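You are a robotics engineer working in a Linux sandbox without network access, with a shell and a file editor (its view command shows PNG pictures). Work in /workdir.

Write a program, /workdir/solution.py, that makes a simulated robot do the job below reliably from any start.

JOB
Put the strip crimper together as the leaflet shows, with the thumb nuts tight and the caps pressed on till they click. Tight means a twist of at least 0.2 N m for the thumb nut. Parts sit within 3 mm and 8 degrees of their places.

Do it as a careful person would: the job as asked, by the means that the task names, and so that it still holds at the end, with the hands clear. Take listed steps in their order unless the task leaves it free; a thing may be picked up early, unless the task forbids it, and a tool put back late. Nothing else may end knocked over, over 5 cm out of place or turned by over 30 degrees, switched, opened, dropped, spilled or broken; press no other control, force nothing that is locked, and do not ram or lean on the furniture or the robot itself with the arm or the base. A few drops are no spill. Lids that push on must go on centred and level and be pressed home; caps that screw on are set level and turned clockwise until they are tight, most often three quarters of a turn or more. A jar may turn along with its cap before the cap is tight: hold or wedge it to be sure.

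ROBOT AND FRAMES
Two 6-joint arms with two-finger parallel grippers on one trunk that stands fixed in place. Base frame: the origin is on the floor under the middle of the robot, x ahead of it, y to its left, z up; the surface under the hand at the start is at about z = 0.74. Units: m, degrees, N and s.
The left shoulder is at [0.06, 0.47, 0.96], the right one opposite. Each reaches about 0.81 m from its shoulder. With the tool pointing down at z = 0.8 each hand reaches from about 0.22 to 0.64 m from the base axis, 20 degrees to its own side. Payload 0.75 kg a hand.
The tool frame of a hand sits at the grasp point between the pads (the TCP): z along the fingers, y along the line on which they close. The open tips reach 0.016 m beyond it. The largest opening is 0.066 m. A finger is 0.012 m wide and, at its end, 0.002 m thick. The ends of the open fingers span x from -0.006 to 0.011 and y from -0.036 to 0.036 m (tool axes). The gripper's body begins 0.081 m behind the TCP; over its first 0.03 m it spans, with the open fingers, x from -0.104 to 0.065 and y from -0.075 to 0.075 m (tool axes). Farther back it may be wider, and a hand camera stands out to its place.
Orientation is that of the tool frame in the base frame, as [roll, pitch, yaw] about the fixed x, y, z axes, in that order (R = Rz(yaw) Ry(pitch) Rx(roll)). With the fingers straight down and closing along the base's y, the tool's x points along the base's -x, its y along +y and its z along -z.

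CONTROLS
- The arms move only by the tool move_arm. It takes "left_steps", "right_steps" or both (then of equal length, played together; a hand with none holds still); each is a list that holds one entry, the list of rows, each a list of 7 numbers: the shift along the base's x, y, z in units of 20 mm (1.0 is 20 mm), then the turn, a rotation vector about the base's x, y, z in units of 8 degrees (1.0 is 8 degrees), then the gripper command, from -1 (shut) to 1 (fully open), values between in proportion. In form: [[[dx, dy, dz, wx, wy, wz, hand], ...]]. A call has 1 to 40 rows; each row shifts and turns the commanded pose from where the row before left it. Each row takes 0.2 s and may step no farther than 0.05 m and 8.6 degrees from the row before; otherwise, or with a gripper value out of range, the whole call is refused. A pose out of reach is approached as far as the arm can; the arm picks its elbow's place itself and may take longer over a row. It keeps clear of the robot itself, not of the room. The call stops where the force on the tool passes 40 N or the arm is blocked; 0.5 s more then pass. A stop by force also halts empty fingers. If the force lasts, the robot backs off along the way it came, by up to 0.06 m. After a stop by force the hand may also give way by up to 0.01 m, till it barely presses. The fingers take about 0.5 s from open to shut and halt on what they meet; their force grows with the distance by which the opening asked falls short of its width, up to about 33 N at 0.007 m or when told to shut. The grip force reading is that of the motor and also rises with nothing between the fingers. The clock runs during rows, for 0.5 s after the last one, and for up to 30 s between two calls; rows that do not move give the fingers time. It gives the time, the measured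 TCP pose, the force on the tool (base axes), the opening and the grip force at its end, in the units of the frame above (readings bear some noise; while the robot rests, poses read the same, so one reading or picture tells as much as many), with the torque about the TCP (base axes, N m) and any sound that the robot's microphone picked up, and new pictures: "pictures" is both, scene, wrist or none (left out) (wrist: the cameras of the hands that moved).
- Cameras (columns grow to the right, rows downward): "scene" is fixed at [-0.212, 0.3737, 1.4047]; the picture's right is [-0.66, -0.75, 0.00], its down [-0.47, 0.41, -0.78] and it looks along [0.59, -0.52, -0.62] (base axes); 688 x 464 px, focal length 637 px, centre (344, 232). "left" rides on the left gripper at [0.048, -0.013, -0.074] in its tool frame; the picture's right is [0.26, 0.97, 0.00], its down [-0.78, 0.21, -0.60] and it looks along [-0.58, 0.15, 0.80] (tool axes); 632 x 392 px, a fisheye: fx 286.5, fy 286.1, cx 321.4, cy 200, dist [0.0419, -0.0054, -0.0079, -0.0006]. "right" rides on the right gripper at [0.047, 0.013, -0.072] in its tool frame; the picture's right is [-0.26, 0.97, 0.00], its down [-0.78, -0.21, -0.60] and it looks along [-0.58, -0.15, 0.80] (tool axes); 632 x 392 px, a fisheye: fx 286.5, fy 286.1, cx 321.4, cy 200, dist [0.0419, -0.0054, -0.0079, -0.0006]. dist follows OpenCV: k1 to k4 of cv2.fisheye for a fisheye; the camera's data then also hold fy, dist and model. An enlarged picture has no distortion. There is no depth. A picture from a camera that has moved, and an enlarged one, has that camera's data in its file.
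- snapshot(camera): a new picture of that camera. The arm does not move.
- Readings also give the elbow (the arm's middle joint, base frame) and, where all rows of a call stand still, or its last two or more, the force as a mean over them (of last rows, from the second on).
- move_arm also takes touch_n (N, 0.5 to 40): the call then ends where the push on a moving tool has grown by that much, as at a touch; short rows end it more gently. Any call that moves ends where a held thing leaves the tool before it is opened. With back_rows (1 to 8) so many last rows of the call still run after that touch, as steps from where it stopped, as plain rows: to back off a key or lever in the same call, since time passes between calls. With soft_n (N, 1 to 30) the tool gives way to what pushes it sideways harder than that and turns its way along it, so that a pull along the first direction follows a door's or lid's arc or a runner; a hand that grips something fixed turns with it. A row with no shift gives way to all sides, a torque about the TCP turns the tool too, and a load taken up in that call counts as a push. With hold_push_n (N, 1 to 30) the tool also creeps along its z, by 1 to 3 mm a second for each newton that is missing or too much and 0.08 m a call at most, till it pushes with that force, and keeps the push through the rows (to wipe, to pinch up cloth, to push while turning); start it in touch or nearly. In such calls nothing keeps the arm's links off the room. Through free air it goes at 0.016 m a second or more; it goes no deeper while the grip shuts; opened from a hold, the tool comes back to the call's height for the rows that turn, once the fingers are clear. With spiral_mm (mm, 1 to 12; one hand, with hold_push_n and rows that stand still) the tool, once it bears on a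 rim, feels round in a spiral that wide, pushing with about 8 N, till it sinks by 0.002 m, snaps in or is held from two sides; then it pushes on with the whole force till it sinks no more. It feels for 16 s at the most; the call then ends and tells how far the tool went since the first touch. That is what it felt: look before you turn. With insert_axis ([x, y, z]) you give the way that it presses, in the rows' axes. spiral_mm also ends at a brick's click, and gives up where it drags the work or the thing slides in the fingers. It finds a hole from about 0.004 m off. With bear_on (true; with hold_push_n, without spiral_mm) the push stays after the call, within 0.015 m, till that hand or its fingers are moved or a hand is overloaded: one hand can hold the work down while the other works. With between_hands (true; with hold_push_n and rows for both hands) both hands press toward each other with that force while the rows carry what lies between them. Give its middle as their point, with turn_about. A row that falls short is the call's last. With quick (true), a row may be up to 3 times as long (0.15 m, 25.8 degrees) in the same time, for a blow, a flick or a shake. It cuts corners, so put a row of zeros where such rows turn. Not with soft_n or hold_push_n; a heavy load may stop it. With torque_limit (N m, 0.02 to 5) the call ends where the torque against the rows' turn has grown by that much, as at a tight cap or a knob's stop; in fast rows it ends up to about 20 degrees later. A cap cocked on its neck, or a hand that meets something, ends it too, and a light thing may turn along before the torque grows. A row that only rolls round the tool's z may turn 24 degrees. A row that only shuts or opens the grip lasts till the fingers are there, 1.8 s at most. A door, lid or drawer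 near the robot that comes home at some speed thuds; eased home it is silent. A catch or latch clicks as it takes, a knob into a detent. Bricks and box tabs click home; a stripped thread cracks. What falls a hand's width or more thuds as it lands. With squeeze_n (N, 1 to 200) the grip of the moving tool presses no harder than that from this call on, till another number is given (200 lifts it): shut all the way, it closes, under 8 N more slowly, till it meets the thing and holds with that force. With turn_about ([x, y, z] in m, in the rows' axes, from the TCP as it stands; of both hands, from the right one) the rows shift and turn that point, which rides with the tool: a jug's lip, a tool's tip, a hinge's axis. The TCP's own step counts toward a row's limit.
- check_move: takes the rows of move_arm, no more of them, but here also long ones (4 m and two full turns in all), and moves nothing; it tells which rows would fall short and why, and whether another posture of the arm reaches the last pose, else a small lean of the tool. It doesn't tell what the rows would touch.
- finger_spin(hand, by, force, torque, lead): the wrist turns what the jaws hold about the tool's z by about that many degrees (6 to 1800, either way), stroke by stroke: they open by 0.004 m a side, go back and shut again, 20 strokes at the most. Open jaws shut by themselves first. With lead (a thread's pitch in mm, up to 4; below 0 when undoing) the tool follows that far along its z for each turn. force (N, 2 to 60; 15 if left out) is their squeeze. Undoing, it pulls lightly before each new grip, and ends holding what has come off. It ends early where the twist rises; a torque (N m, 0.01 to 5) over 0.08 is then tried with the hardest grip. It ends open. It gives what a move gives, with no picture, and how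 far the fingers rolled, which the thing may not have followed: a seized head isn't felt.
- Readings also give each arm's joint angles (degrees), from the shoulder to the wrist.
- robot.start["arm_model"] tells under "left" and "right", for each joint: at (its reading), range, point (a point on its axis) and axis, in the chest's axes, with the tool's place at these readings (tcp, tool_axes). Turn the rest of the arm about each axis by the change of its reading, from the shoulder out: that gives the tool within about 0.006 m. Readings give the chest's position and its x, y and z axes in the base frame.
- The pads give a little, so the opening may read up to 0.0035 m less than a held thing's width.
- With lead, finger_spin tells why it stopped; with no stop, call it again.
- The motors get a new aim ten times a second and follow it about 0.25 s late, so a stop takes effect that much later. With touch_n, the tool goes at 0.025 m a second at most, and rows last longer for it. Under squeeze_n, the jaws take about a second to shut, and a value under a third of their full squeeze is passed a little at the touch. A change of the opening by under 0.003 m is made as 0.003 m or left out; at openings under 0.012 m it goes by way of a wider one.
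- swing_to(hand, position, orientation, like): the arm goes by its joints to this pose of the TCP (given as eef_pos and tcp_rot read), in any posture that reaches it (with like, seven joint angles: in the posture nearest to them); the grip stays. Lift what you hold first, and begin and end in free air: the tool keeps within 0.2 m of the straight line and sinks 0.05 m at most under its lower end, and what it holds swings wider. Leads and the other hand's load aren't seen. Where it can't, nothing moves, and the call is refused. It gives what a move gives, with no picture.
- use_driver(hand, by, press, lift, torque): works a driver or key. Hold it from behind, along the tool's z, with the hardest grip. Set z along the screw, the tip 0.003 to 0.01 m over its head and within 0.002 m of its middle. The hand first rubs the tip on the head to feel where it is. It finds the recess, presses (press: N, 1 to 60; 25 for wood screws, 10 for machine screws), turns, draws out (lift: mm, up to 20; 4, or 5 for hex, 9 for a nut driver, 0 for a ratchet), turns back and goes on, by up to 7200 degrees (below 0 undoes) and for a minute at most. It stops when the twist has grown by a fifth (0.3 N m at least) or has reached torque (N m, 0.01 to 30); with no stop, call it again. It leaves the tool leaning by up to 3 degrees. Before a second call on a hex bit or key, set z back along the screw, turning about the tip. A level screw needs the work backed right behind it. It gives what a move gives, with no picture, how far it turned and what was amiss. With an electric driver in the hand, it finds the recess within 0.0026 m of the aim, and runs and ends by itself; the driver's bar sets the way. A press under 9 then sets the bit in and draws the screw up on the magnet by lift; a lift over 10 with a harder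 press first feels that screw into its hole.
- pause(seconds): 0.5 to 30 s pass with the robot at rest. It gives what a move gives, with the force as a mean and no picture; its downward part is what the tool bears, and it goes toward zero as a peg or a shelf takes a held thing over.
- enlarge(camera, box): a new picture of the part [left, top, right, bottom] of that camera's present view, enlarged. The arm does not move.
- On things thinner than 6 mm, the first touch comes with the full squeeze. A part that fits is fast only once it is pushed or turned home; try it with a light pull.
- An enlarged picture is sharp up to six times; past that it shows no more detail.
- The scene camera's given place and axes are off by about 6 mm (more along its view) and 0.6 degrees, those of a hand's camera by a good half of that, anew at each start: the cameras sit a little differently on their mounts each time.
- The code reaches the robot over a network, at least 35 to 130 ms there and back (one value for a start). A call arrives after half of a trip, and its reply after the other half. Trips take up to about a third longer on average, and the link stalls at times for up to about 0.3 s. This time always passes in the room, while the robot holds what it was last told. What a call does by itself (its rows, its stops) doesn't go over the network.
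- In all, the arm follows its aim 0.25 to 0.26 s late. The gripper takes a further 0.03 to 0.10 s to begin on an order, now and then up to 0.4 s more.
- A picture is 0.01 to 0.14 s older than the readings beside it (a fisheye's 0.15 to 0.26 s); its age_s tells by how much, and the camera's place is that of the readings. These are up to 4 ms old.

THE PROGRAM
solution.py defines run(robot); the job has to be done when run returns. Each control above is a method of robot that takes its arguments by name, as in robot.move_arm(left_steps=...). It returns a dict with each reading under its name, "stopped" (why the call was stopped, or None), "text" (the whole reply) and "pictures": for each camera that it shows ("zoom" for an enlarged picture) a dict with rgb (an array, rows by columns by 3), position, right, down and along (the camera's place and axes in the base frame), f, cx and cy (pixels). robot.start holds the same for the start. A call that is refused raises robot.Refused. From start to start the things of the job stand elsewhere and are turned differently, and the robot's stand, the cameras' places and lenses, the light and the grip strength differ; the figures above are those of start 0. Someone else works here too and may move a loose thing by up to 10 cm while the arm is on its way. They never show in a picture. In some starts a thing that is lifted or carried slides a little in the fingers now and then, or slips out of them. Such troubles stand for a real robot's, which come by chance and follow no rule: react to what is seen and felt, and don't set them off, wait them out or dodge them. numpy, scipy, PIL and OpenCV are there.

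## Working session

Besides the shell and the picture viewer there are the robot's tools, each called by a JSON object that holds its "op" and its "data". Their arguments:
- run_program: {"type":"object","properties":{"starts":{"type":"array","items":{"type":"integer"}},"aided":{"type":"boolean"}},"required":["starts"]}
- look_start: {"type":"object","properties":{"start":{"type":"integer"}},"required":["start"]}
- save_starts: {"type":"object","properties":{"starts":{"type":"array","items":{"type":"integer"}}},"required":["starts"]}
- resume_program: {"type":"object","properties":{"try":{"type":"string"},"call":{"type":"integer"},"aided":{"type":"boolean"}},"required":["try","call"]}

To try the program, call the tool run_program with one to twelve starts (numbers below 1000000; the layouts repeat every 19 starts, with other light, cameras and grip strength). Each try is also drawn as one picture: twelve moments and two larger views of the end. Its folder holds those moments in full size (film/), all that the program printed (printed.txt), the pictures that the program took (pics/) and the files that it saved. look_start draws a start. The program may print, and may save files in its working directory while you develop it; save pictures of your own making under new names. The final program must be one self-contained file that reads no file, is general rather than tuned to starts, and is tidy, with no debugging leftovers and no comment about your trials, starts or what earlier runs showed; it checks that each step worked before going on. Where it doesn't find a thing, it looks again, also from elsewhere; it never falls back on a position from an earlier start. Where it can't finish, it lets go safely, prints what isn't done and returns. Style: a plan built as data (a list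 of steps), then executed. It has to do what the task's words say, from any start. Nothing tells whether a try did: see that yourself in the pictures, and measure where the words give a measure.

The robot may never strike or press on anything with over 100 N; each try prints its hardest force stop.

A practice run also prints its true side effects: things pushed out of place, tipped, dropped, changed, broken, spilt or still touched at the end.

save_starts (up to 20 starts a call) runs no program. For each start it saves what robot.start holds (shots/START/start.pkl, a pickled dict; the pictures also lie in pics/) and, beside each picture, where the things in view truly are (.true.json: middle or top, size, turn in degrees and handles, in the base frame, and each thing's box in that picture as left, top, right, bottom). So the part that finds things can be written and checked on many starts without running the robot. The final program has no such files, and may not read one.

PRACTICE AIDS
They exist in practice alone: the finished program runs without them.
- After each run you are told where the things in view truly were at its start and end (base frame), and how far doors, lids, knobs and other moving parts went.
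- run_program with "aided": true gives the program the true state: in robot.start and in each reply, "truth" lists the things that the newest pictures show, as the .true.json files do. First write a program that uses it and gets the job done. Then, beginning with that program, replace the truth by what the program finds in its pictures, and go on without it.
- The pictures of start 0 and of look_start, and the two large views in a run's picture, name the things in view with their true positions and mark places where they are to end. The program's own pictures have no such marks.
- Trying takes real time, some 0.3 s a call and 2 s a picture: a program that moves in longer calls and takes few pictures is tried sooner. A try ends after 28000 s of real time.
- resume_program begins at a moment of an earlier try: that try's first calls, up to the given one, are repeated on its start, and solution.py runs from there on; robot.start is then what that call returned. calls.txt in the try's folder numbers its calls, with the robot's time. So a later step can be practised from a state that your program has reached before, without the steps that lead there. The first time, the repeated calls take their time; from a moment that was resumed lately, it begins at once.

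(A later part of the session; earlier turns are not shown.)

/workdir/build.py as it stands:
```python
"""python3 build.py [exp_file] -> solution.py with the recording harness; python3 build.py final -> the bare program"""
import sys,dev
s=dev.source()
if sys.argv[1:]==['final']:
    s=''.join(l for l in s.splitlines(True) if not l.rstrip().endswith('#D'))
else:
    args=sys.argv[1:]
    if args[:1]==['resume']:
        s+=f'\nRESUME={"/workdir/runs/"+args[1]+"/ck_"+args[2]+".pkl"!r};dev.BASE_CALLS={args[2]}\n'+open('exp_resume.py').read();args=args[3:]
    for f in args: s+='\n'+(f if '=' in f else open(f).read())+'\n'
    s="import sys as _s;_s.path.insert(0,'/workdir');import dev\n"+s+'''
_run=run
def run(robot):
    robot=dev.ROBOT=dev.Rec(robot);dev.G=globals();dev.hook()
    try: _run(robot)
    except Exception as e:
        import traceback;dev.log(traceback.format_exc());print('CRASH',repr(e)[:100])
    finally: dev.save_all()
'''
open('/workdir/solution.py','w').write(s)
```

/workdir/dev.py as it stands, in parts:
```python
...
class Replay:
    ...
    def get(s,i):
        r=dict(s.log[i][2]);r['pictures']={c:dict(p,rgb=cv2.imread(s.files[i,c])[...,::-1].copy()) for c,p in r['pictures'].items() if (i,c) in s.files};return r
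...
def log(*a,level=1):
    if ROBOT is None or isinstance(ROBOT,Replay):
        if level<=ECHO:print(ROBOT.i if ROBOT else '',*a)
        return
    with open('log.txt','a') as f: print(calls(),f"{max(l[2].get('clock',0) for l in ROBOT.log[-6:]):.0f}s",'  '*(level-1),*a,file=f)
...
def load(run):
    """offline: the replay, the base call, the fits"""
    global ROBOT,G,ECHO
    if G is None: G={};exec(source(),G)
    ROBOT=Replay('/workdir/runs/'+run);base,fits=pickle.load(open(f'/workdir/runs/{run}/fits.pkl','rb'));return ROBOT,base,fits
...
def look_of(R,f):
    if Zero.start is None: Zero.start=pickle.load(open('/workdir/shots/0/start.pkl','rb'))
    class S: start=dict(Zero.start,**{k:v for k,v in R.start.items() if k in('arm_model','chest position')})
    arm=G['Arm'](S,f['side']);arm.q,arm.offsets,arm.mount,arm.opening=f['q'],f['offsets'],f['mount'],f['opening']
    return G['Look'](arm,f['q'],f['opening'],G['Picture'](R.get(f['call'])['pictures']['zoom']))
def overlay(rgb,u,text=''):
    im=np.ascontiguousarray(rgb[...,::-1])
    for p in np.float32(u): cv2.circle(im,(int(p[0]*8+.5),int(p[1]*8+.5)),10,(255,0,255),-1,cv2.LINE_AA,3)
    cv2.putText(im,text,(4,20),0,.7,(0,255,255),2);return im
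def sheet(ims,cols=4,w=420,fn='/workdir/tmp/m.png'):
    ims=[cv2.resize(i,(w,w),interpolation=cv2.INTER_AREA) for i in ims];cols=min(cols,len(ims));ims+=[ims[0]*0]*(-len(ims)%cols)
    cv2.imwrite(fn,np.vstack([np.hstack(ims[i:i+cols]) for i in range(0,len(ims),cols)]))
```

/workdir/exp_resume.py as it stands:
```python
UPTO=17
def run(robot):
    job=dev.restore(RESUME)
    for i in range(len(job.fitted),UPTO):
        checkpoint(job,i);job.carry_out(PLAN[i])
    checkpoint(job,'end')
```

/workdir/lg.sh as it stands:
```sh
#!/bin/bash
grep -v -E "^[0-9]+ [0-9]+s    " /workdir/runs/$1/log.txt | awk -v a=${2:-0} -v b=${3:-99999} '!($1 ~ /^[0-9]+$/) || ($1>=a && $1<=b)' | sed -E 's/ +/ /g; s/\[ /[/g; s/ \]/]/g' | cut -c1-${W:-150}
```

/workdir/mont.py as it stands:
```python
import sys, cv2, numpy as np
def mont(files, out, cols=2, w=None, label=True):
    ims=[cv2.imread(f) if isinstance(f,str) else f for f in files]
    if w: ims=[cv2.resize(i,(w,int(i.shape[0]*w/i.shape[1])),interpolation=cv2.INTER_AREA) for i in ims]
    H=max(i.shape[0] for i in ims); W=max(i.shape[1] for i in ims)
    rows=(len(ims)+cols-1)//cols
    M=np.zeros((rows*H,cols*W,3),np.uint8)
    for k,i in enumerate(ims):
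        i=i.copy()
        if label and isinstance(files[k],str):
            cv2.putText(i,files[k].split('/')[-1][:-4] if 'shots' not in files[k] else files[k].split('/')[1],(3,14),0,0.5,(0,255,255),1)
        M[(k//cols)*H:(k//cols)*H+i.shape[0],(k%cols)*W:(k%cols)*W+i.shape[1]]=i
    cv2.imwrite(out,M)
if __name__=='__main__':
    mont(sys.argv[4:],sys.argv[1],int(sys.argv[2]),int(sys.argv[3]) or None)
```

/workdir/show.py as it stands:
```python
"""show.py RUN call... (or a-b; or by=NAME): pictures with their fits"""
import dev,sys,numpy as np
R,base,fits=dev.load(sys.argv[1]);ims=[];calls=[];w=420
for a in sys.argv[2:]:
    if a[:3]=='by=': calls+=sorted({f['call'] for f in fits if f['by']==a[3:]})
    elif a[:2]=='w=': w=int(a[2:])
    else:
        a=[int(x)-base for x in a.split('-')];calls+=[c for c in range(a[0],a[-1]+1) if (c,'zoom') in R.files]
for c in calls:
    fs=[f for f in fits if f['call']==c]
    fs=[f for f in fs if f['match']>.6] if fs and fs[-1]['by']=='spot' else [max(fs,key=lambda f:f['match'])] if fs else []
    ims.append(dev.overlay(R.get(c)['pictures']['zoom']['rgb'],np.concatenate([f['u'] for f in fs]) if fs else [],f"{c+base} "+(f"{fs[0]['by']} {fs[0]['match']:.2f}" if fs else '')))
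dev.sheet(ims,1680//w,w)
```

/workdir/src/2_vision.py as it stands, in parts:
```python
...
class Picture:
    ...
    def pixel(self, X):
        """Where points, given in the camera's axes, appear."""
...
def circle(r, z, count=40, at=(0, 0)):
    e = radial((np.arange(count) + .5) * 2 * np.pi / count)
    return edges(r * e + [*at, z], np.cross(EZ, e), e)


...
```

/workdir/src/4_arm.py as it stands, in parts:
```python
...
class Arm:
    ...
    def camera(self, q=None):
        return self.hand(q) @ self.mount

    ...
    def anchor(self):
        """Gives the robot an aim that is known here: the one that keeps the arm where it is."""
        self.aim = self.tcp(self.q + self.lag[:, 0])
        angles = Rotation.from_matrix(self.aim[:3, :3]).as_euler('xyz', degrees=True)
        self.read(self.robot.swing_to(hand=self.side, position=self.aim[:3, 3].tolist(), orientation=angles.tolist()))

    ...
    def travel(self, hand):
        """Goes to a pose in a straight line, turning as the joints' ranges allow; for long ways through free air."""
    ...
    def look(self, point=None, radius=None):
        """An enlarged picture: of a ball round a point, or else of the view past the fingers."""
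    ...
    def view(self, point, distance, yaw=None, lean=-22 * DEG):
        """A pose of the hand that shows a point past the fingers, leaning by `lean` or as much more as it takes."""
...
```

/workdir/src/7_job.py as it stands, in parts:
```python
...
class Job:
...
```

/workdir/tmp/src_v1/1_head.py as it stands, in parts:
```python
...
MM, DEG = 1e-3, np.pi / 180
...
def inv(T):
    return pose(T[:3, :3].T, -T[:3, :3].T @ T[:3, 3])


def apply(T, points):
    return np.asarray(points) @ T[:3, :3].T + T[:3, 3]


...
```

{"op": "run_program", "data": {"starts": [0,5,16]}}

```text
start 0: the program ran to its end; ended at 284 s after 220 calls; force stops 0; side effects: none; picture: runs/015_start0/film.png
truly, at the start (base frame, m): crimper base middle [0.406, -0.259, 0.784], turned 20.0 degrees; steel bush middle [0.455, -0.065, 0.761], turned -90.0 degrees; bronze collar middle [0.305, -0.065, 0.748], turned -90.0 degrees; spacer sleeve middle [0.348, 0.04, 0.761], turned -151.0 degrees; guide roller middle [0.344, 0.198, 0.755], turned 31.0 degrees; bronze collar middle [0.305, -0.445, 0.748], turned -90.0 degrees; spacer sleeve middle [0.305, -0.497, 0.761], turned -90.0 degrees; guide roller middle [0.271, -0.604, 0.759], turned -167.0 degrees; plain fluted roller middle [0.38, -0.055, 0.756], turned -90.0 degrees; driving roller middle [0.372, -0.455, 0.767], turned -90.0 degrees; bridge plate middle [0.46, -0.525, 0.756], turned -90.0 degrees; turning knob middle [0.365, -0.593, 0.754], turned -17.0 degrees; guide cap middle [0.261, 0.039, 0.75], turned -29.0 degrees; guide cap middle [0.313, -0.681, 0.746], turned 174.0 degrees; thumb nut middle [0.291, 0.193, 0.747], turned 144.0 degrees; thumb nut middle [0.401, 0.002, 0.751], turned -63.0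 degrees
truly, at the end (base frame, m): crimper base middle [0.406, -0.259, 0.784], turned 20.0 degrees; steel bush middle [0.377, -0.245, 0.773], turned -78.0 degrees; bronze collar middle [0.305, -0.065, 0.748], turned -90.0 degrees; spacer sleeve middle [0.471, -0.211, 0.773], turned -171.0 degrees; guide roller middle [0.344, 0.198, 0.755], turned 31.0 degrees; bronze collar middle [0.3, -0.532, 0.748], turned -92.0 degrees; spacer sleeve middle [0.324, -0.265, 0.773], turned -21.0 degrees; guide roller middle [0.271, -0.604, 0.759], turned -166.0 degrees; plain fluted roller middle [0.38, -0.055, 0.756], turned -90.0 degrees; driving roller middle [0.372, -0.455, 0.767], turned -90.0 degrees; bridge plate middle [0.46, -0.525, 0.756], turned -90.0 degrees; turning knob middle [0.365, -0.593, 0.754], turned -17.0 degrees; guide cap middle [0.261, 0.039, 0.75], turned -29.0 degrees; guide cap middle [0.313, -0.681, 0.746], turned 174.0 degrees; thumb nut middle [0.291, 0.193, 0.747], turned 144.0 degrees; thumb nut middle [0.401, 0.002, 0.751], turned -63.0 degrees
CRASH Trouble('the bronze collar is not where it was')

start 5: the program ran to its end; ended at 707 s after 533 calls; force stops 0; side effects: none; picture: runs/015_start5/film.png
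truly, at the start (base frame, m): crimper base middle [0.324, -0.247, 0.784], turned -50.0 degrees; steel bush middle [0.455, -0.065, 0.761], turned -90.0 degrees; bronze collar middle [0.305, -0.065, 0.748], turned -90.0 degrees; spacer sleeve middle [0.348, 0.211, 0.757], turned -102.0 degrees; guide roller middle [0.41, 0.195, 0.755], turned 71.0 degrees; bronze collar middle [0.295, -0.441, 0.748], turned -89.0 degrees; spacer sleeve middle [0.296, -0.493, 0.761], turned -89.0 degrees; guide roller middle [0.318, -0.533, 0.759], turned 159.0 degrees; plain fluted roller middle [0.38, -0.055, 0.756], turned -90.0 degrees; driving roller middle [0.362, -0.449, 0.767], turned -89.0 degrees; bridge plate middle [0.451, -0.518, 0.756], turned -89.0 degrees; turning knob middle [0.391, -0.715, 0.75], turned -4.0 degrees; guide cap middle [0.388, 0.006, 0.75], turned -29.0 degrees; guide cap middle [0.408, -0.607, 0.75], turned -150.0 degrees; thumb nut middle [0.348, 0.033, 0.751], turned 112.0 degrees; thumb nut middle [0.373, 0.115, 0.751], turned -54.0 degrees
truly, at the end (base frame, m): crimper base middle [0.324, -0.248, 0.784], turned -50.0 degrees; bronze collar middle [0.355, -0.25, 0.76], turned 160.0 degrees; spacer sleeve middle [0.391, -0.293, 0.773], turned 178.0 degrees; guide roller middle [0.311, -0.29, 0.771], turned -48.0 degrees; bronze collar middle [0.327, -0.216, 0.76], turned 51.0 degrees; spacer sleeve middle [0.292, -0.174, 0.773], turned 11.0 degrees; guide roller middle [0.28, -0.254, 0.771], turned -52.0 degrees; plain fluted roller middle [0.327, -0.216, 0.777], turned -40.0 degrees; driving roller middle [0.355, -0.25, 0.788], turned -70.0 degrees; bridge plate middle [0.451, -0.518, 0.756], turned -89.0 degrees; turning knob middle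 [0.391, -0.715, 0.75], turned -4.0 degrees; guide cap middle [0.28, -0.254, 0.793], turned 19.0 degrees; guide cap middle [0.408, -0.607, 0.75], turned -150.0 degrees; thumb nut middle [0.349, 0.034, 0.751], turned 112.0 degrees; thumb nut middle [0.374, 0.116, 0.751], turned -54.0 degrees; thumb nut middle [0.466, 0.076, 0.751], turned 169.0 degrees
CRASH Trouble('no green cap is to be seen')

start 16: the program ran to its end; ended at 381 s after 288 calls; force stops 0; side effects: cr driver is still touched; picture: runs/015_start16/film.png
truly, at the start (base frame, m): crimper base middle [0.446, -0.309, 0.784], turned 103.0 degrees; steel bush middle [0.491, -0.122, 0.761], turned -90.0 degrees; bronze collar middle [0.341, -0.124, 0.748], turned -90.0 degrees; spacer sleeve middle [0.377, 0.03, 0.761], turned -41.0 degrees; guide roller middle [0.312, 0.0, 0.759], turned 102.0 degrees; bronze collar middle [0.355, -0.495, 0.748], turned -90.0 degrees; spacer sleeve middle [0.355, -0.547, 0.761], turned -90.0 degrees; guide roller middle [0.38, -0.622, 0.759], turned 86.0 degrees; plain fluted roller middle [0.415, -0.113, 0.756], turned -90.0 degrees; driving roller middle [0.422, -0.505, 0.767], turned -90.0 degrees; bridge plate middle [0.51, -0.575, 0.756], turned -90.0 degrees; turning knob middle [0.341, -0.741, 0.75], turned -173.0 degrees; guide cap middle [0.447, 0.151, 0.746], turned 126.0 degrees; guide cap middle [0.518, -0.736, 0.746], turned -168.0 degrees; thumb nut middle [0.39, -0.049, 0.751], turned -93.0 degrees; thumb nut middle [0.302, -0.043, 0.751], turned -13.0 degrees
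truly, at the end (base frame, m): crimper base middle [0.446, -0.309, 0.784], turned 103.0 degrees; bronze collar middle [0.42, -0.293, 0.76], turned -66.0 degrees; spacer sleeve middle [0.407, -0.239, 0.773], turned 2.0 degrees; guide roller middle [0.312, 0.0, 0.759], turned 102.0 degrees; spacer sleeve middle [0.443, -0.39, 0.773], turned -126.0 degrees; guide roller middle [0.38, -0.622, 0.759], turned 86.0 degrees; plain fluted roller middle [0.43, -0.336, 0.777], turned 173.0 degrees; driving roller middle [0.419, -0.292, 0.868], turned -96.0 degrees; bridge plate middle [0.51, -0.575, 0.756], turned -90.0 degrees; turning knob middle [0.341, -0.741, 0.75], turned -173.0 degrees; guide cap middle [0.447, 0.151, 0.746], turned 126.0 degrees; guide cap middle [0.518, -0.736, 0.746], turned -168.0 degrees; thumb nut middle [0.39, -0.049, 0.751], turned -93.0 degrees; thumb nut middle [0.302, -0.043, 0.751], turned -13.0 degrees; thumb nut middle [0.519, -0.029, 0.751], turned 125.0 degrees; axle cap middle [0.314, -0.562, 0.751], turned -52.0 degrees
CRASH Trouble('the driving roller does not lie in the fingers as it should')
```

```bash
cd /workdir; ./lg.sh 015_start5 280 | grep -v -E "File|\^|~" | cut -c1-200 | head -120; ./lg.sh 015_start16 270 | tail -32 | head -8
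```

```text
280 378s held 0.96 170 moved [0. -0. -0. -0. -0. 0.1] at [0.28 0.01 7.35] axis [-0.2 0.1]
281 378s base 0.9 197 [0.03 -0.04 -0.03 -0.04 0.12 0.] sd [0.07 0.06 0.12]
285 383s gate 0.034 from [-0.3 0.1 1.1] dip [0.2 0.4 -2.5] to [0.1 -1. -3.8] [0.9 0.3 3.9]
286 385s seat [-0.31 0.19 -0.09] [0.6 0.2 8.]
291 390s base 0.89 276 [-0.01 -0.02 0.03 0.34 -0.3 0.01] sd [0.08 0.06 0.14]
292 390s check 0.94 [-0.1 -0. 0. 0.2 0.5 0.6]
292 390s === step 6 driving roller
295 395s grasp driving roller right yaw -49 lean 0 cost 1.3
298 399s close 0.76 [-0.2 0.2 0.6]
303 406s shut [-0.4 0.4 0.2] opening 0.0446 33.3
307 411s held 0.76 243 moved [-0.1 -0.1 0.1 0.2 -0.1 0.3] at [0.35 0.02 7.47] axis [-0.2 0.]
308 411s base 0.85 221 [-0.04 -0. 0.08 -0.07 0.06 -0.06] sd [0.1 0.06 0.2]
309 413s === step hover 
310 413s held 0.77 243 moved [0. 0. -0. -0. 0. 0.] at [0.39 0.03 7.45] axis [-0.3 -0.]
311 413s base 0.85 217 [-0.04 -0. -0.01 -0. 0.16 0.45] sd [0.09 0.06 0.17]
313 416s gate 0.073 from [0.1 0.4 0.8] dip [-0.1 -0.6 -3.1] to [-0.1 -0.6 -3.1] [-5. -2.9 2.2]
314 416s held 0.78 243 moved [-0. -0. 0. 0. -0. -0.] at [0.38 0.03 7.46] axis [-0.3 0.]
315 416s base 0.85 217 [0.02 0.03 -0.05 -0.14 -0.08 -0.34] sd [0.09 0.06 0.15]
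318 420s gate 0.033 from [-0.4 -0.1 1.6] dip [0.1 -0.3 -2.5] to [-0.2 -0.6 -4.1] [2.7 2. 3.9]
319 421s seat [0.33 -0.07 0.08] [1. 1.2 7.7]
324 426s base 0.88 330 [0.01 -0.01 0.05 0.02 0.22 0.1] sd [0.07 0.05 0.12]
325 426s check 0.7 [-0.1 -0.1 0.4 0. -0. 0.5]
325 426s === step 7 guide roller
328 430s grasp guide roller right yaw -10 lean 0 cost 0.0
331 434s close 0.9 [-0.3 0.1 0.7]
334 438s shut [0.5 0.2 0.1] opening 0.0206 33.2
338 447s held 0.98 155 moved [-0.3 -0.1 0. 0.1 -0.1 0.5] at [-0.95 -0.11 11.07] axis [0.1 0.1]
339 447s base 0.83 252 [0.03 -0.03 -0.08 0.35 -0.25 -0.27] sd [0.12 0.07 0.2]
340 450s === step hover 
341 450s held 0.97 155 moved [0. -0. 0. 0. 0. 0.] at [-0.95 -0.1 11.05] axis [0.1 0.1]
342 450s base 0.86 161 [-0.03 0. 0.13 -0.08 0.04 0.3] sd [0.1 0.07 0.13]
348 456s gate 0.039 from [0.2 0.1 1.8] dip [-0.7 0.7 -1.9] to [-0.2 -0.5 -4.5] [3.2 2.7 4.]
349 459s seat [-0.75 -0.26 -0.45] [0. -0.5 9.4]
354 464s base 0.89 249 [0.01 0.03 -0.09 -0.15 0.01 0.06] sd [0.08 0.07 0.15]
355 464s check 0.9 [-0.1 -0. 0. 0.3 0. -0.3]
355 464s === step 8 guide roller
359 473s spot [0.29 0.025 0.74] 0.8
359 473s grasp guide roller left yaw -50 lean 0 cost 0.0
362 477s close 0.91 [0.4 -1.5 -1.2]
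367 484s shut [-0.9 0.1 0.6] opening 0.0205 32.7
371 489s held 0.95 156 moved [-0.1 -0.1 0. 0.3 -0.2 -0.3] at [0.96 0.11 11.65] axis [-0.7 -0.2]
373 493s set down [1. -0.4 2.7] [-2.6 4.4 12.2]
379 503s grasp guide roller right yaw 60 lean 0 cost 0.0
383 507s close 0.9 [-0.3 -0.6 -0.3]
391 517s shut [0.3 -0. 1.6] opening 0.0206 32.8
395 525s held 0.94 154 moved [0.2 0.2 -0. 0.1 -0.1 0.6] at [-0.12 -0.11 10.09] axis [0. 0.2]
396 525s base 0.77 226 [-0.03 -0.01 0. 0.06 -0.1 0.02] sd [0.13 0.08 0.21]
397 527s === step hover 
398 527s held 0.95 154 moved [-0. -0. 0. 0. -0. 0.] at [-0.1 -0.12 10.06] axis [-0. 0.2]
399 527s base 0.91 128 [-0.01 -0.01 -0.04 -0.06 0.34 0.34] sd [0.09 0.07 0.14]
406 534s gate 0.039 from [-0. 0.8 2.2] dip [0.2 -0.8 -3.2] to [0.2 -0.8 -3.2] [-4.2 -2.8 2.7]
407 537s seat [0.46 0.26 -0.86] [1.4 1.3 10.7]
412 542s base 0.85 232 [0.01 0.02 0.04 0.1 -0.35 -0.58] sd [0.09 0.07 0.16]
413 542s check 0.9 [0. -0.1 0. -0.3 0.3 -0.1]
413 542s === step 9 green cap
416 547s spot [0.34 -0.03 0.74] 0.5
416 547s grasp green cap right yaw 110 lean 8 cost 1.7
420 552s close 0.91 [-0.9 0.8 1.]
427 561s shut [0.1 -1.4 -1.4] opening 0.0149 32.9
431 566s held 1.0 32 moved [-0.3 -0.1 0. -0.2 2.3 -0.7] at [-1.18 -0.61 6.03] axis [-8.2 -0.2]
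433 570s set down [1. 0.8 -0.9] [-1.7 -4.1 4.1]
438 576s grasp green cap right yaw 60 lean 0 cost 2.0
441 580s close 0.92 [0. 0.2 1.3]
444 584s shut [0.6 -0.3 0.1] opening 0.0149 33.1
448 590s held 1.0 33 moved [-0.2 -1.4 0. 0.6 0. 0.3] at [-0.51 -0.48 3.21] axis [0.5 1.2]
449 590s base 0.82 216 [0.03 -0.01 -0.03 -0.21 0.24 0.24] sd [0.13 0.08 0.21]
450 593s === step hover 
451 593s held 1.0 33 moved [-0.3 -0.1 -0. 0.1 0.1 -0.2] at [-0.64 -0.54 3.44] axis [0.4 1.5]
452 593s base 0.9 112 [-0.07 0. -0.01 0.04 -0.21 -0.1] sd [0.1 0.08 0.15]
456 597s gate 0.039 from [0.2 -0.2 1.2] dip [0.5 -1.3 -3.5] to [0.5 -1.3 -3.5] [-1.8 -2.5 2.8]
457 598s press 4 [0.23 -0.34 34.92] [1.8 1.7 4.7] 0.0149 [("right joints allow a turn about the tool's z of", [260.0, -80.0])]
458 600s press 8 [-0.78 -0.76 33.83] [2.6 2. 7.3] 0.0149 [("right joints allow a turn about the tool's z of", [260.0, -80.0])]
459 601s press 12 [-1.33 -0.81 29.99] [2.8 3.2 4.7] 0.0149 [("right joints allow a turn about the tool's z of", [260.0, -80.0])]
460 602s press 16 [-1.27 -0.67 27.17] [3.2 6.3 8.2] 0.0149 [('heard', 'snap'), ("right joints allow a turn about the tool's z of", [260.0, -80.0])]
461 603s press 20 [-1.28 -0.25 26.77] [6.5 9.2 15.5] 0.0149 [("right joints allow a turn about the tool's z of", [260.0, -80.0])]
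462 604s press 25 [-1.38 -0.35 26.75] [2.3 4.5 16.4] 0.0149 [("right joints allow a turn about the tool's z of", [260.0, -80.0])]
463 606s press 30 [-1.19 -0.12 26.55] [2.2 4. 19.9] 0.0149 [("right joints allow a turn about the tool's z of", [260.0, -80.0])]
469 611s base 0.93 189 [0.04 0.05 -0.02 0.06 0.02 -0.18] sd [0.09 0.07 0.17]
470 611s check 0.84 [0. -0. -0. 0.2 0.2 -1.8]
470 611s === step 10 green cap
533 707s Traceback (most recent call last):
 try: _run(robot)
 checkpoint(job,i);job.carry_out(PLAN[i])
 self.fetch(step.kind)
 part, look = self.find(kind)
 part = self.choose(kind) or self.search(kind)
 raise Trouble(f'no {kind.name} is to be seen')
<run_path>.Trouble: no green cap is to be seen

270 358s base 0.91 297 [0.02 0.01 0.04 -0.07 0.83 -0.67] sd [0.07 0.06 0.14]
271 358s check 0.96 [0. 0. -0.1 0.2 0.2 0.6]
271 358s === step 6 driving roller
274 362s grasp driving roller right yaw -49 lean 0 cost 1.3
277 366s close 0.82 [0. 0. 1.4]
284 376s shut [0.5 -0.3 -0.5] opening 0.0448 29.0
288 381s held 0.26 241 moved [-0.3 0.7 -0.4 2.4 -1.4 2.5] at [-3.53 -0.53 5.91] axis [-0.1 0.]
288 381s Traceback (most recent call last):
```

```bash
cd /workdir; cat runs/015_start*/log.txt | grep -E " gate " | sed -E 's/ +/ /g; s/\[ /[/g' | cut -c1-100;  ./lg.sh 015_start0 205 | head -8
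```

```text
72 102s gate 0.053 from [0.2 0.1 1.3] dip [0.2 0.3 -2.6] to [-0.4 -0.1 -4.3] [2. 1.6 5.2]
125 164s gate 0.053 from [-0.7 0.5 2.5] dip [1.3 0.8 -1.5] to [-0.5 0.1 -5.2] [2.2 2.2 3.8]
207 268s gate 0.053 from [0.3 -0.1 1.3] dip [1.4 0.9 -0.7] to [-0.6 -0.4 -4.6] [1.4 0.4 4.4]
72 100s gate 0.053 from [-0.1 -0.2 1.5] dip [-0.1 -1.4 -1. ] to [-0.2 0.8 -3.1] [3.6 0.3 3.3]
123 167s gate 0.053 from [0. -0. 2.4] dip [0.6 -0.2 -2.4] to [0.3 0.5 -3.8] [1.9 0.5 4.3]
159 214s gate 0.053 from [-0.6 0.1 1.5] dip [-0.1 -0.9 -1.2] to [-0.3 0.8 -3.3] [2.7 1. 3.4]
192 254s gate 0.034 from [-0.1 1.8 1.5] dip [-0.2 -1.6 -0.4] to [-0.2 1.4 -4.6] [1.5 0.3 3.4]
238 315s gate 0.073 from [0.2 -0.7 2.7] dip [0.3 -0.2 -1.6] to [-0.1 0.4 -3. ] [2.8 1.5 3.3]
264 351s gate 0.034 from [-0.2 0.3 1.9] dip [-0.3 1.7 -3.6] to [-0.3 1.7 -3.6] [-5.1 -1.8 3.1]
71 106s gate 0.053 from [-0.1 0. 1.2] dip [-0.3 -0.3 -2.6] to [0. -0.5 -3.9] [2.6 3.1 3.6]
119 169s gate 0.053 from [0.1 0. 2.1] dip [-0.1 -0.8 -3. ] to [-0.1 -0.8 -3. ] [-3.5 -1.8 2.6]
186 256s gate 0.053 from [-0.5 -0.1 1.6] dip [0.2 0.8 -1.9] to [0.2 -0.1 -3.8] [1.6 1.8 3. ]
214 294s gate 0.034 from [0.1 0.3 1.5] dip [-0.5 1. -1.4] to [0.1 -1.2 -3.3] [0.7 0.2 3.2]
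257 350s gate 0.073 from [0.2 -0.3 2.2] dip [-0.2 -0.4 -2.3] to [0.1 -0.1 -3.9] [2.9 1.2 3.7]
285 383s gate 0.034 from [-0.3 0.1 1.1] dip [0.2 0.4 -2.5] to [0.1 -1. -3.8] [0.9 0.3 3.9]
313 416s gate 0.073 from [0.1 0.4 0.8] dip [-0.1 -0.6 -3.1] to [-0.1 -0.6 -3.1] [-5. -2.9 2.2]
318 420s gate 0.033 from [-0.4 -0.1 1.6] dip [0.1 -0.3 -2.5] to [-0.2 -0.6 -4.1] [2.7 2. 3.9]
348 456s gate 0.039 from [0.2 0.1 1.8] dip [-0.7 0.7 -1.9] to [-0.2 -0.5 -4.5] [3.2 2.7 4. ]
406 534s gate 0.039 from [-0. 0.8 2.2] dip [0.2 -0.8 -3.2] to [0.2 -0.8 -3.2] [-4.2 -2.8 2.7]
456 597s gate 0.039 from [0.2 -0.2 1.2] dip [0.5 -1.3 -3.5] to [0.5 -1.3 -3.5] [-1.8 -2.5 2.8]
207 268s gate 0.053 from [0.3 -0.1 1.3] dip [1.4 0.9 -0.7] to [-0.6 -0.4 -4.6] [1.4 0.4 4.4]
208 271s seat [0.03 0.45 0.37] [0.7 -0.9 4.3]
213 276s base 0.88 402 [-0. -0. -0.03 -0.12 -0.15 0.24] sd [0.08 0.05 0.11]
214 276s check 0.82 [0.1 -0.1 -0. -0.3 0.3 -0.2]
214 276s === step 3 bronze collar
217 279s grasp bronze collar right yaw -10 lean 0 cost 2.9
220 283s close 0.0 [0. -0. -0.]
220 283s Traceback (most recent call last):
```

```bash
cd /workdir; python3 show.py 015_start5 420 431 441 448 451 464 470 ; cp tmp/m.png tmp/a.png; python3 show.py 015_start16 277 288 w=600; cp tmp/m.png tmp/b.png; python3 - <<'E'
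import pickle,collections
L=pickle.load(open('/workdir/runs/015_start5/log.pkl','rb'));w=collections.Counter();n=collections.Counter()
for k,kw,r in L[1:]: w[k]+=r['wall'];n[k]+=1
print(w,n)
E
W=700 ./lg.sh 015_start5 48 48; ps aux --sort=-%cpu | head -3 | cut -c1-150
```

```text
Counter({'move_arm': 843.7604849338531, 'enlarge': 235.23794198036194, 'swing_to': 1.5318782329559326}) Counter({'move_arm': 375, 'enlarge': 156, 'swing_to': 2})
48 63s calibrated 7 [0.3247 -0.2491 0.756] -50.2 [0.7 0.3 -0.4 -2.3 0.4 -2.] [0.9 1.2 -1.7 -2.6 0.7 -0.9]
48 63s stock 15 plain ro 0.38,-0.06 0.98; bridge p 0.45,-0.52 0.92; knob 0.39,-0.72 0.91; driving 0.36,-0.45 0.87; thumb nu 0.35,0.03 0.86; thumb nu 0.38,0.11 0.85; guide ro 0.41,0.19 0.82; guide ro 0.32,-0.53 0.81; thumb nu 0.47,0.07 0.81; spacer s 0.35,0.21 0.80; steel bu 0.46,-0.07 0.79; bronze c 0.29,-0.44 0.78; bronze c 0.31,-0.07 0.76; spacer s 0.30,-0.49 0.75; green ca 0.39,0.01 0.74;
48 63s === step 0 spacer sleeve
 File "solution.py", line 1391, in run
 try: _run(robot)
 ~~~~^^^^^^^
 File "solution.py", line 1384, in run
 checkpoint(job,i);job.carry_out(PLAN[i])
 ~~~~~~~~~~~~~^^^^^^^^^
 File "solution.py", line 1364, in carry_out
 self.fetch(step.kind)
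 ~~~~~~~~~~^^^^^^^^^^^
 File "solution.py", line 1233, in fetch
 part, look = self.find(kind)
 ~~~~~~~~~^^^^^^
 File "solution.py", line 1103, in find
 part = self.choose(kind) or self.search(kind)
 ~~~~~~~~~~~^^^^^^
 File "solution.py", line 1098, in search
 raise Trouble(f'no {kind.name} is to be seen')
<run_path>.Trouble: no green cap is to be seen

USER       PID %CPU %MEM    VSZ   RSS TTY      STAT START   TIME COMMAND
root         1  0.3  0.3  65172 13248 ?        S<Ll 18:27   0:21 /process_api --firecracker-init --addr 0.0.0.0:2024 --max-ws-buffer-size 32768 --bloc
```

View /workdir/tmp/a.png

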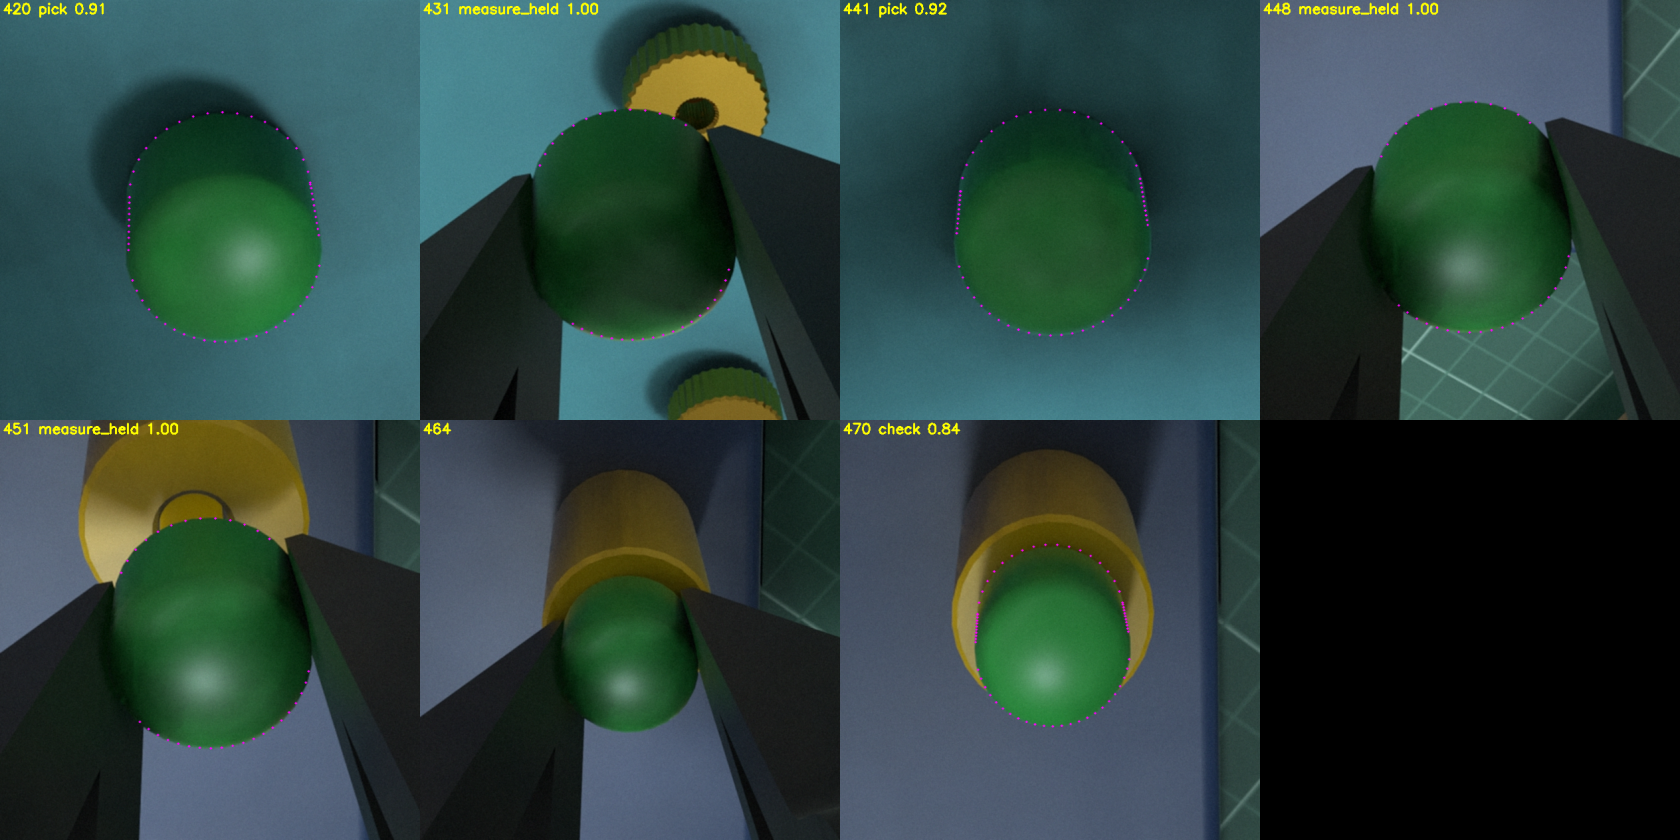

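View /workdir/tmp/b.png

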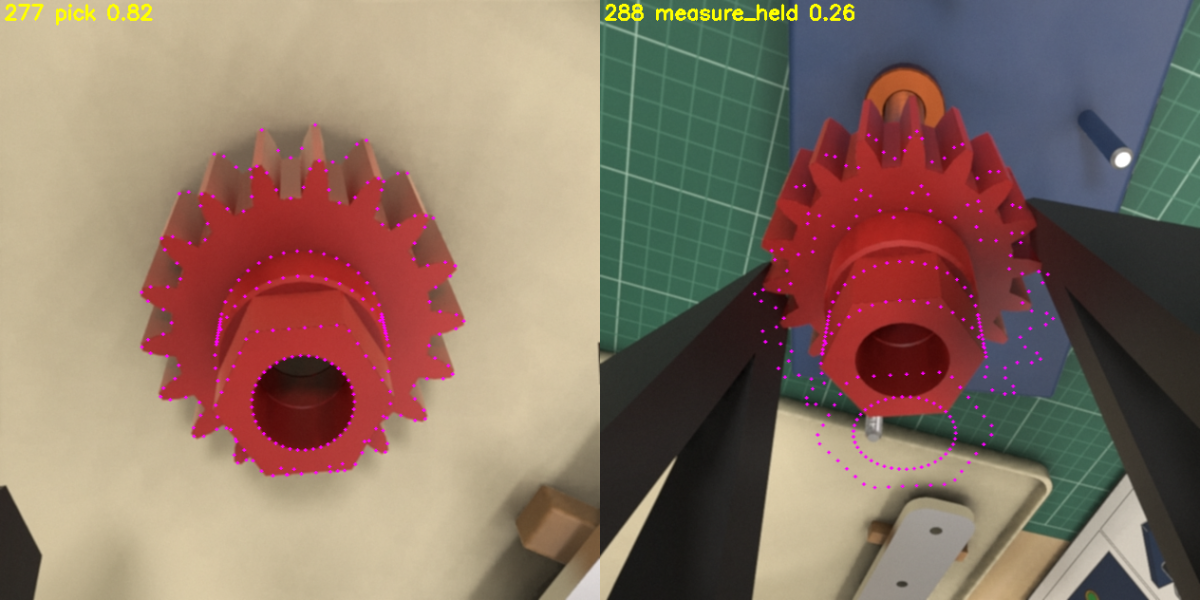

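```bash
cd /workdir; python3 show.py 015_start5 28-33 w=560; python3 - <<'E'
import dev
R,base,fits=dev.load('015_start5')
for f in fits:
    if 'cap' in f.get('kind','') and f['call']<40: print(f['call'],f['kind'],f['world'][:3,3].round(3),round(f['match'],2))
E
```

```text
16 green cap [0.389 0.006 0.742] 0.77
18 green cap [0.39  0.006 0.742] 0.54
21 green cap [0.388 0.005 0.742] 0.66
21 red cap [ 0.632 -0.195  0.742] 0.2
23 red cap [ 0.37  -0.436  0.742] 0.38
25 red cap [ 0.349 -0.472  0.742] 0.57
25 red cap [ 0.37  -0.437  0.742] 0.29
27 red cap [ 0.36  -0.452  0.742] 0.5
27 red cap [ 0.361 -0.461  0.742] 0.37
29 green cap [ 0.409 -0.608  0.742] 0.51
29 red cap [ 0.266 -0.673  0.742] 0.49
29 red cap [ 0.353 -0.447  0.742] 0.48
31 green cap [ 0.407 -0.609  0.742] 0.54
31 red cap [ 0.266 -0.675  0.742] 0.5
33 green cap [ 0.408 -0.607  0.742] 0.46
```

View /workdir/tmp/m.png

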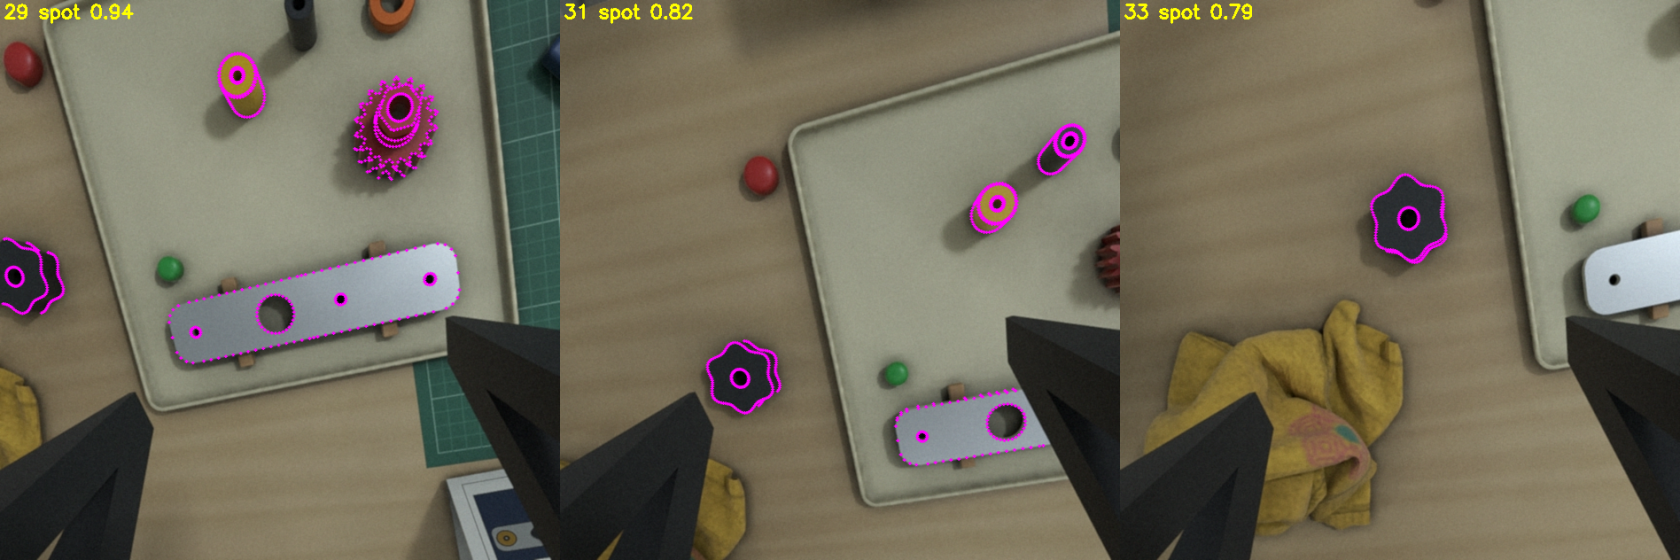

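```bash
cd /workdir; cat > t19.py <<'E'
import dev,sys,numpy as np,cv2
R,base,fits=dev.load('015_start5');globals().update(dev.G)
f=[f for f in fits if f['call']==470][0];look=dev.look_of(R,f);T=inv(look.arm.camera())@f['world']
print('eye',inv(T)[:3,3])
ims=[]
def pts(r,zs): return look.picture.pixel(apply(T,np.concatenate([circle(r,z,60)[:,0] for z in zs])))
u=np.r_[pts(.008,[0,.009]),pts(.0104,[-.0005]),pts(.0001,[.013])]
ims.append(dev.overlay(look.picture.rgb,u)[100:500,110:510]);ims.append(np.uint8(255*(look.picture.rgb[100:500,110:510,::-1]/255)**.6))
dev.sheet(ims,2,840)
E
python3 t19.py
```

```text
eye [-0.0327 -0.0375  0.1471]
```

View /workdir/tmp/m.png

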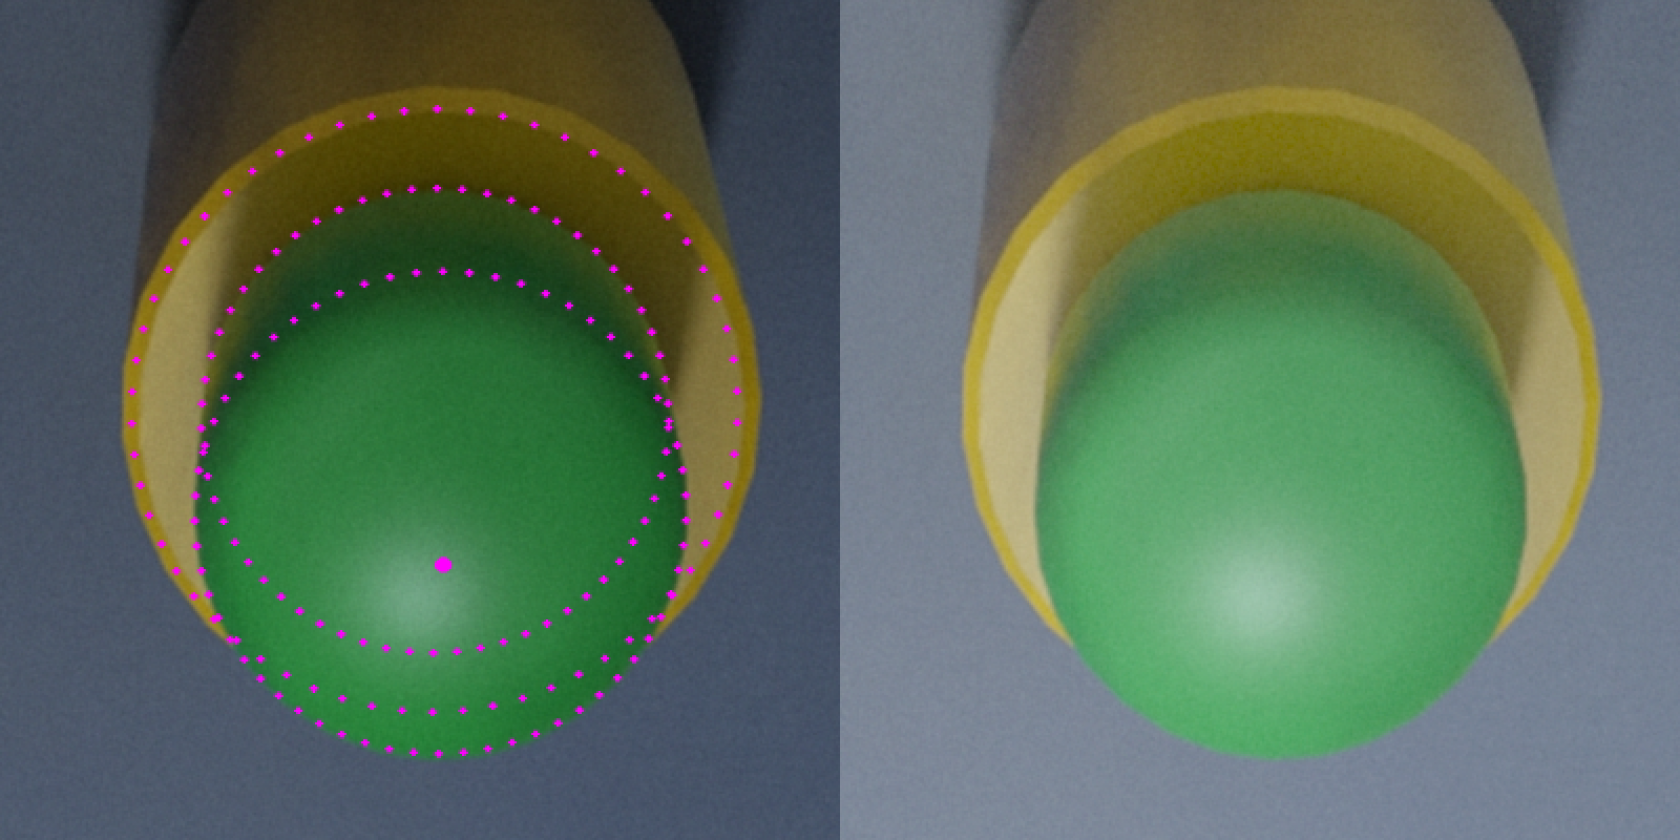

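```bash
cd /workdir; grep -rl "axle" --include=*.json --include=*.txt . | head; python3 - <<'E'
import pickle,glob
for f in sorted(glob.glob('/workdir/runs/*/log.pkl')):
    try: L=pickle.load(open(f,'rb'))
    except Exception as e: continue
    for it in L:
        r=it[2] if isinstance(it,tuple) and len(it)>2 and isinstance(it[2],dict) else {}
        t=r.get('truth') or []
        hit=[x for x in (t if isinstance(t,list) else sum(t.values(),[])) if 'axle' in str(x)]
        if hit: print(f,hit[0]);break
E
```

```text
(no output)
```

```bash
cd /workdir; cat > exp_b.py <<'E'
def run(robot):
    job=Job(robot);arm=job.right;arm.anchor();p=np.array([.314,-.562,.751])
    for d,yaw,lean in (.25,0,-12),(.17,-60,25),(.17,-60,40):
        try: arm.travel(arm.view(p,d,yaw*DEG,lean*DEG))
        except Trouble as e: print(e);continue
        r=robot.enlarge(camera='right',box=[190,0,450,260])
        t=[x for x in r['truth'] if 'axle' in str(x)]
        print(t[:1])
        arm.look(p,.03)
E
python3 build.py exp_b.py
```

```text
(no output)
```

{"op": "run_program", "data": {"starts": [16], "aided": true}}

```text
start 16: the program ran to its end; ended at 9 s after 7 calls; force stops 0; side effects: none; picture: runs/016_start16/film.png
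truly, at the start (base frame, m): crimper base middle [0.446, -0.309, 0.784], turned 103.0 degrees; steel bush middle [0.491, -0.122, 0.761], turned -90.0 degrees; bronze collar middle [0.341, -0.124, 0.748], turned -90.0 degrees; spacer sleeve middle [0.377, 0.03, 0.761], turned -41.0 degrees; guide roller middle [0.312, 0.0, 0.759], turned 102.0 degrees; bronze collar middle [0.355, -0.495, 0.748], turned -90.0 degrees; spacer sleeve middle [0.355, -0.547, 0.761], turned -90.0 degrees; guide roller middle [0.38, -0.622, 0.759], turned 86.0 degrees; plain fluted roller middle [0.415, -0.113, 0.756], turned -90.0 degrees; driving roller middle [0.422, -0.505, 0.767], turned -90.0 degrees; bridge plate middle [0.51, -0.575, 0.756], turned -90.0 degrees; turning knob middle [0.341, -0.741, 0.75], turned -173.0 degrees; guide cap middle [0.447, 0.151, 0.746], turned 126.0 degrees; guide cap middle [0.518, -0.736, 0.746], turned -168.0 degrees; thumb nut middle [0.39, -0.049, 0.751], turned -93.0 degrees; thumb nut middle [0.302, -0.043, 0.751], turned -13.0 degrees
truly, at the end (base frame, m): crimper base middle [0.446, -0.309, 0.784], turned 103.0 degrees; steel bush middle [0.491, -0.122, 0.761], turned -90.0 degrees; bronze collar middle [0.341, -0.124, 0.748], turned -90.0 degrees; spacer sleeve middle [0.377, 0.03, 0.761], turned -41.0 degrees; guide roller middle [0.312, 0.0, 0.759], turned 102.0 degrees; bronze collar middle [0.355, -0.495, 0.748], turned -90.0 degrees; spacer sleeve middle [0.355, -0.547, 0.761], turned -90.0 degrees; guide roller middle [0.38, -0.622, 0.759], turned 86.0 degrees; plain fluted roller middle [0.415, -0.113, 0.756], turned -90.0 degrees; driving roller middle [0.422, -0.505, 0.767], turned -90.0 degrees; bridge plate middle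 [0.51, -0.575, 0.756], turned -90.0 degrees; turning knob middle [0.341, -0.741, 0.75], turned -173.0 degrees; guide cap middle [0.447, 0.151, 0.746], turned 126.0 degrees; guide cap middle [0.518, -0.736, 0.746], turned -168.0 degrees; thumb nut middle [0.39, -0.049, 0.751], turned -93.0 degrees; thumb nut middle [0.302, -0.043, 0.751], turned -13.0 degrees
[]
[]
the right camera cannot be brought to see [ 0.31 -0.56  0.75]
```

```bash
cd /workdir; python3 - <<'E'
import pickle
L=pickle.load(open('runs/016_start16/log.pkl','rb'))
for n,kw,r in L:
    if n=='enlarge': print([ (t['name'],t.get('centre'),t.get('size')) for t in r.get('truth',[])][-6:])
E
python3 mont.py tmp/m.png 4 420 runs/016_start16/pics/*zoom.png
```

```text
[('bridge plate', [0.51, -0.575, 0.756], [0.19, 0.04, 0.007]), ('turning knob', [0.341, -0.741, 0.75], [0.05, 0.05, 0.02]), ('guide cap', [0.447, 0.151, 0.746], [0.016, 0.016, 0.013]), ('guide cap', [0.518, -0.736, 0.746], [0.016, 0.016, 0.013]), ('thumb nut', [0.39, -0.049, 0.751], [0.026, 0.026, 0.014]), ('thumb nut', [0.302, -0.043, 0.751], [0.026, 0.026, 0.014])]
[('bridge plate', [0.51, -0.575, 0.756], [0.19, 0.04, 0.007]), ('turning knob', [0.341, -0.741, 0.75], [0.05, 0.05, 0.02]), ('guide cap', [0.447, 0.151, 0.746], [0.016, 0.016, 0.013]), ('guide cap', [0.518, -0.736, 0.746], [0.016, 0.016, 0.013]), ('thumb nut', [0.39, -0.049, 0.751], [0.026, 0.026, 0.014]), ('thumb nut', [0.302, -0.043, 0.751], [0.026, 0.026, 0.014])]
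[('bridge plate', [0.51, -0.575, 0.756], [0.19, 0.04, 0.007]), ('turning knob', [0.341, -0.741, 0.75], [0.05, 0.05, 0.02]), ('guide cap', [0.447, 0.151, 0.746], [0.016, 0.016, 0.013]), ('guide cap', [0.518, -0.736, 0.746], [0.016, 0.016, 0.013]), ('thumb nut', [0.39, -0.049, 0.751], [0.026, 0.026, 0.014]), ('thumb nut', [0.302, -0.043, 0.751], [0.026, 0.026, 0.014])]
[('bridge plate', [0.51, -0.575, 0.756], [0.19, 0.04, 0.007]), ('turning knob', [0.341, -0.741, 0.75], [0.05, 0.05, 0.02]), ('guide cap', [0.447, 0.151, 0.746], [0.016, 0.016, 0.013]), ('guide cap', [0.518, -0.736, 0.746], [0.016, 0.016, 0.013]), ('thumb nut', [0.39, -0.049, 0.751], [0.026, 0.026, 0.014]), ('thumb nut', [0.302, -0.043, 0.751], [0.026, 0.026, 0.014])]
```

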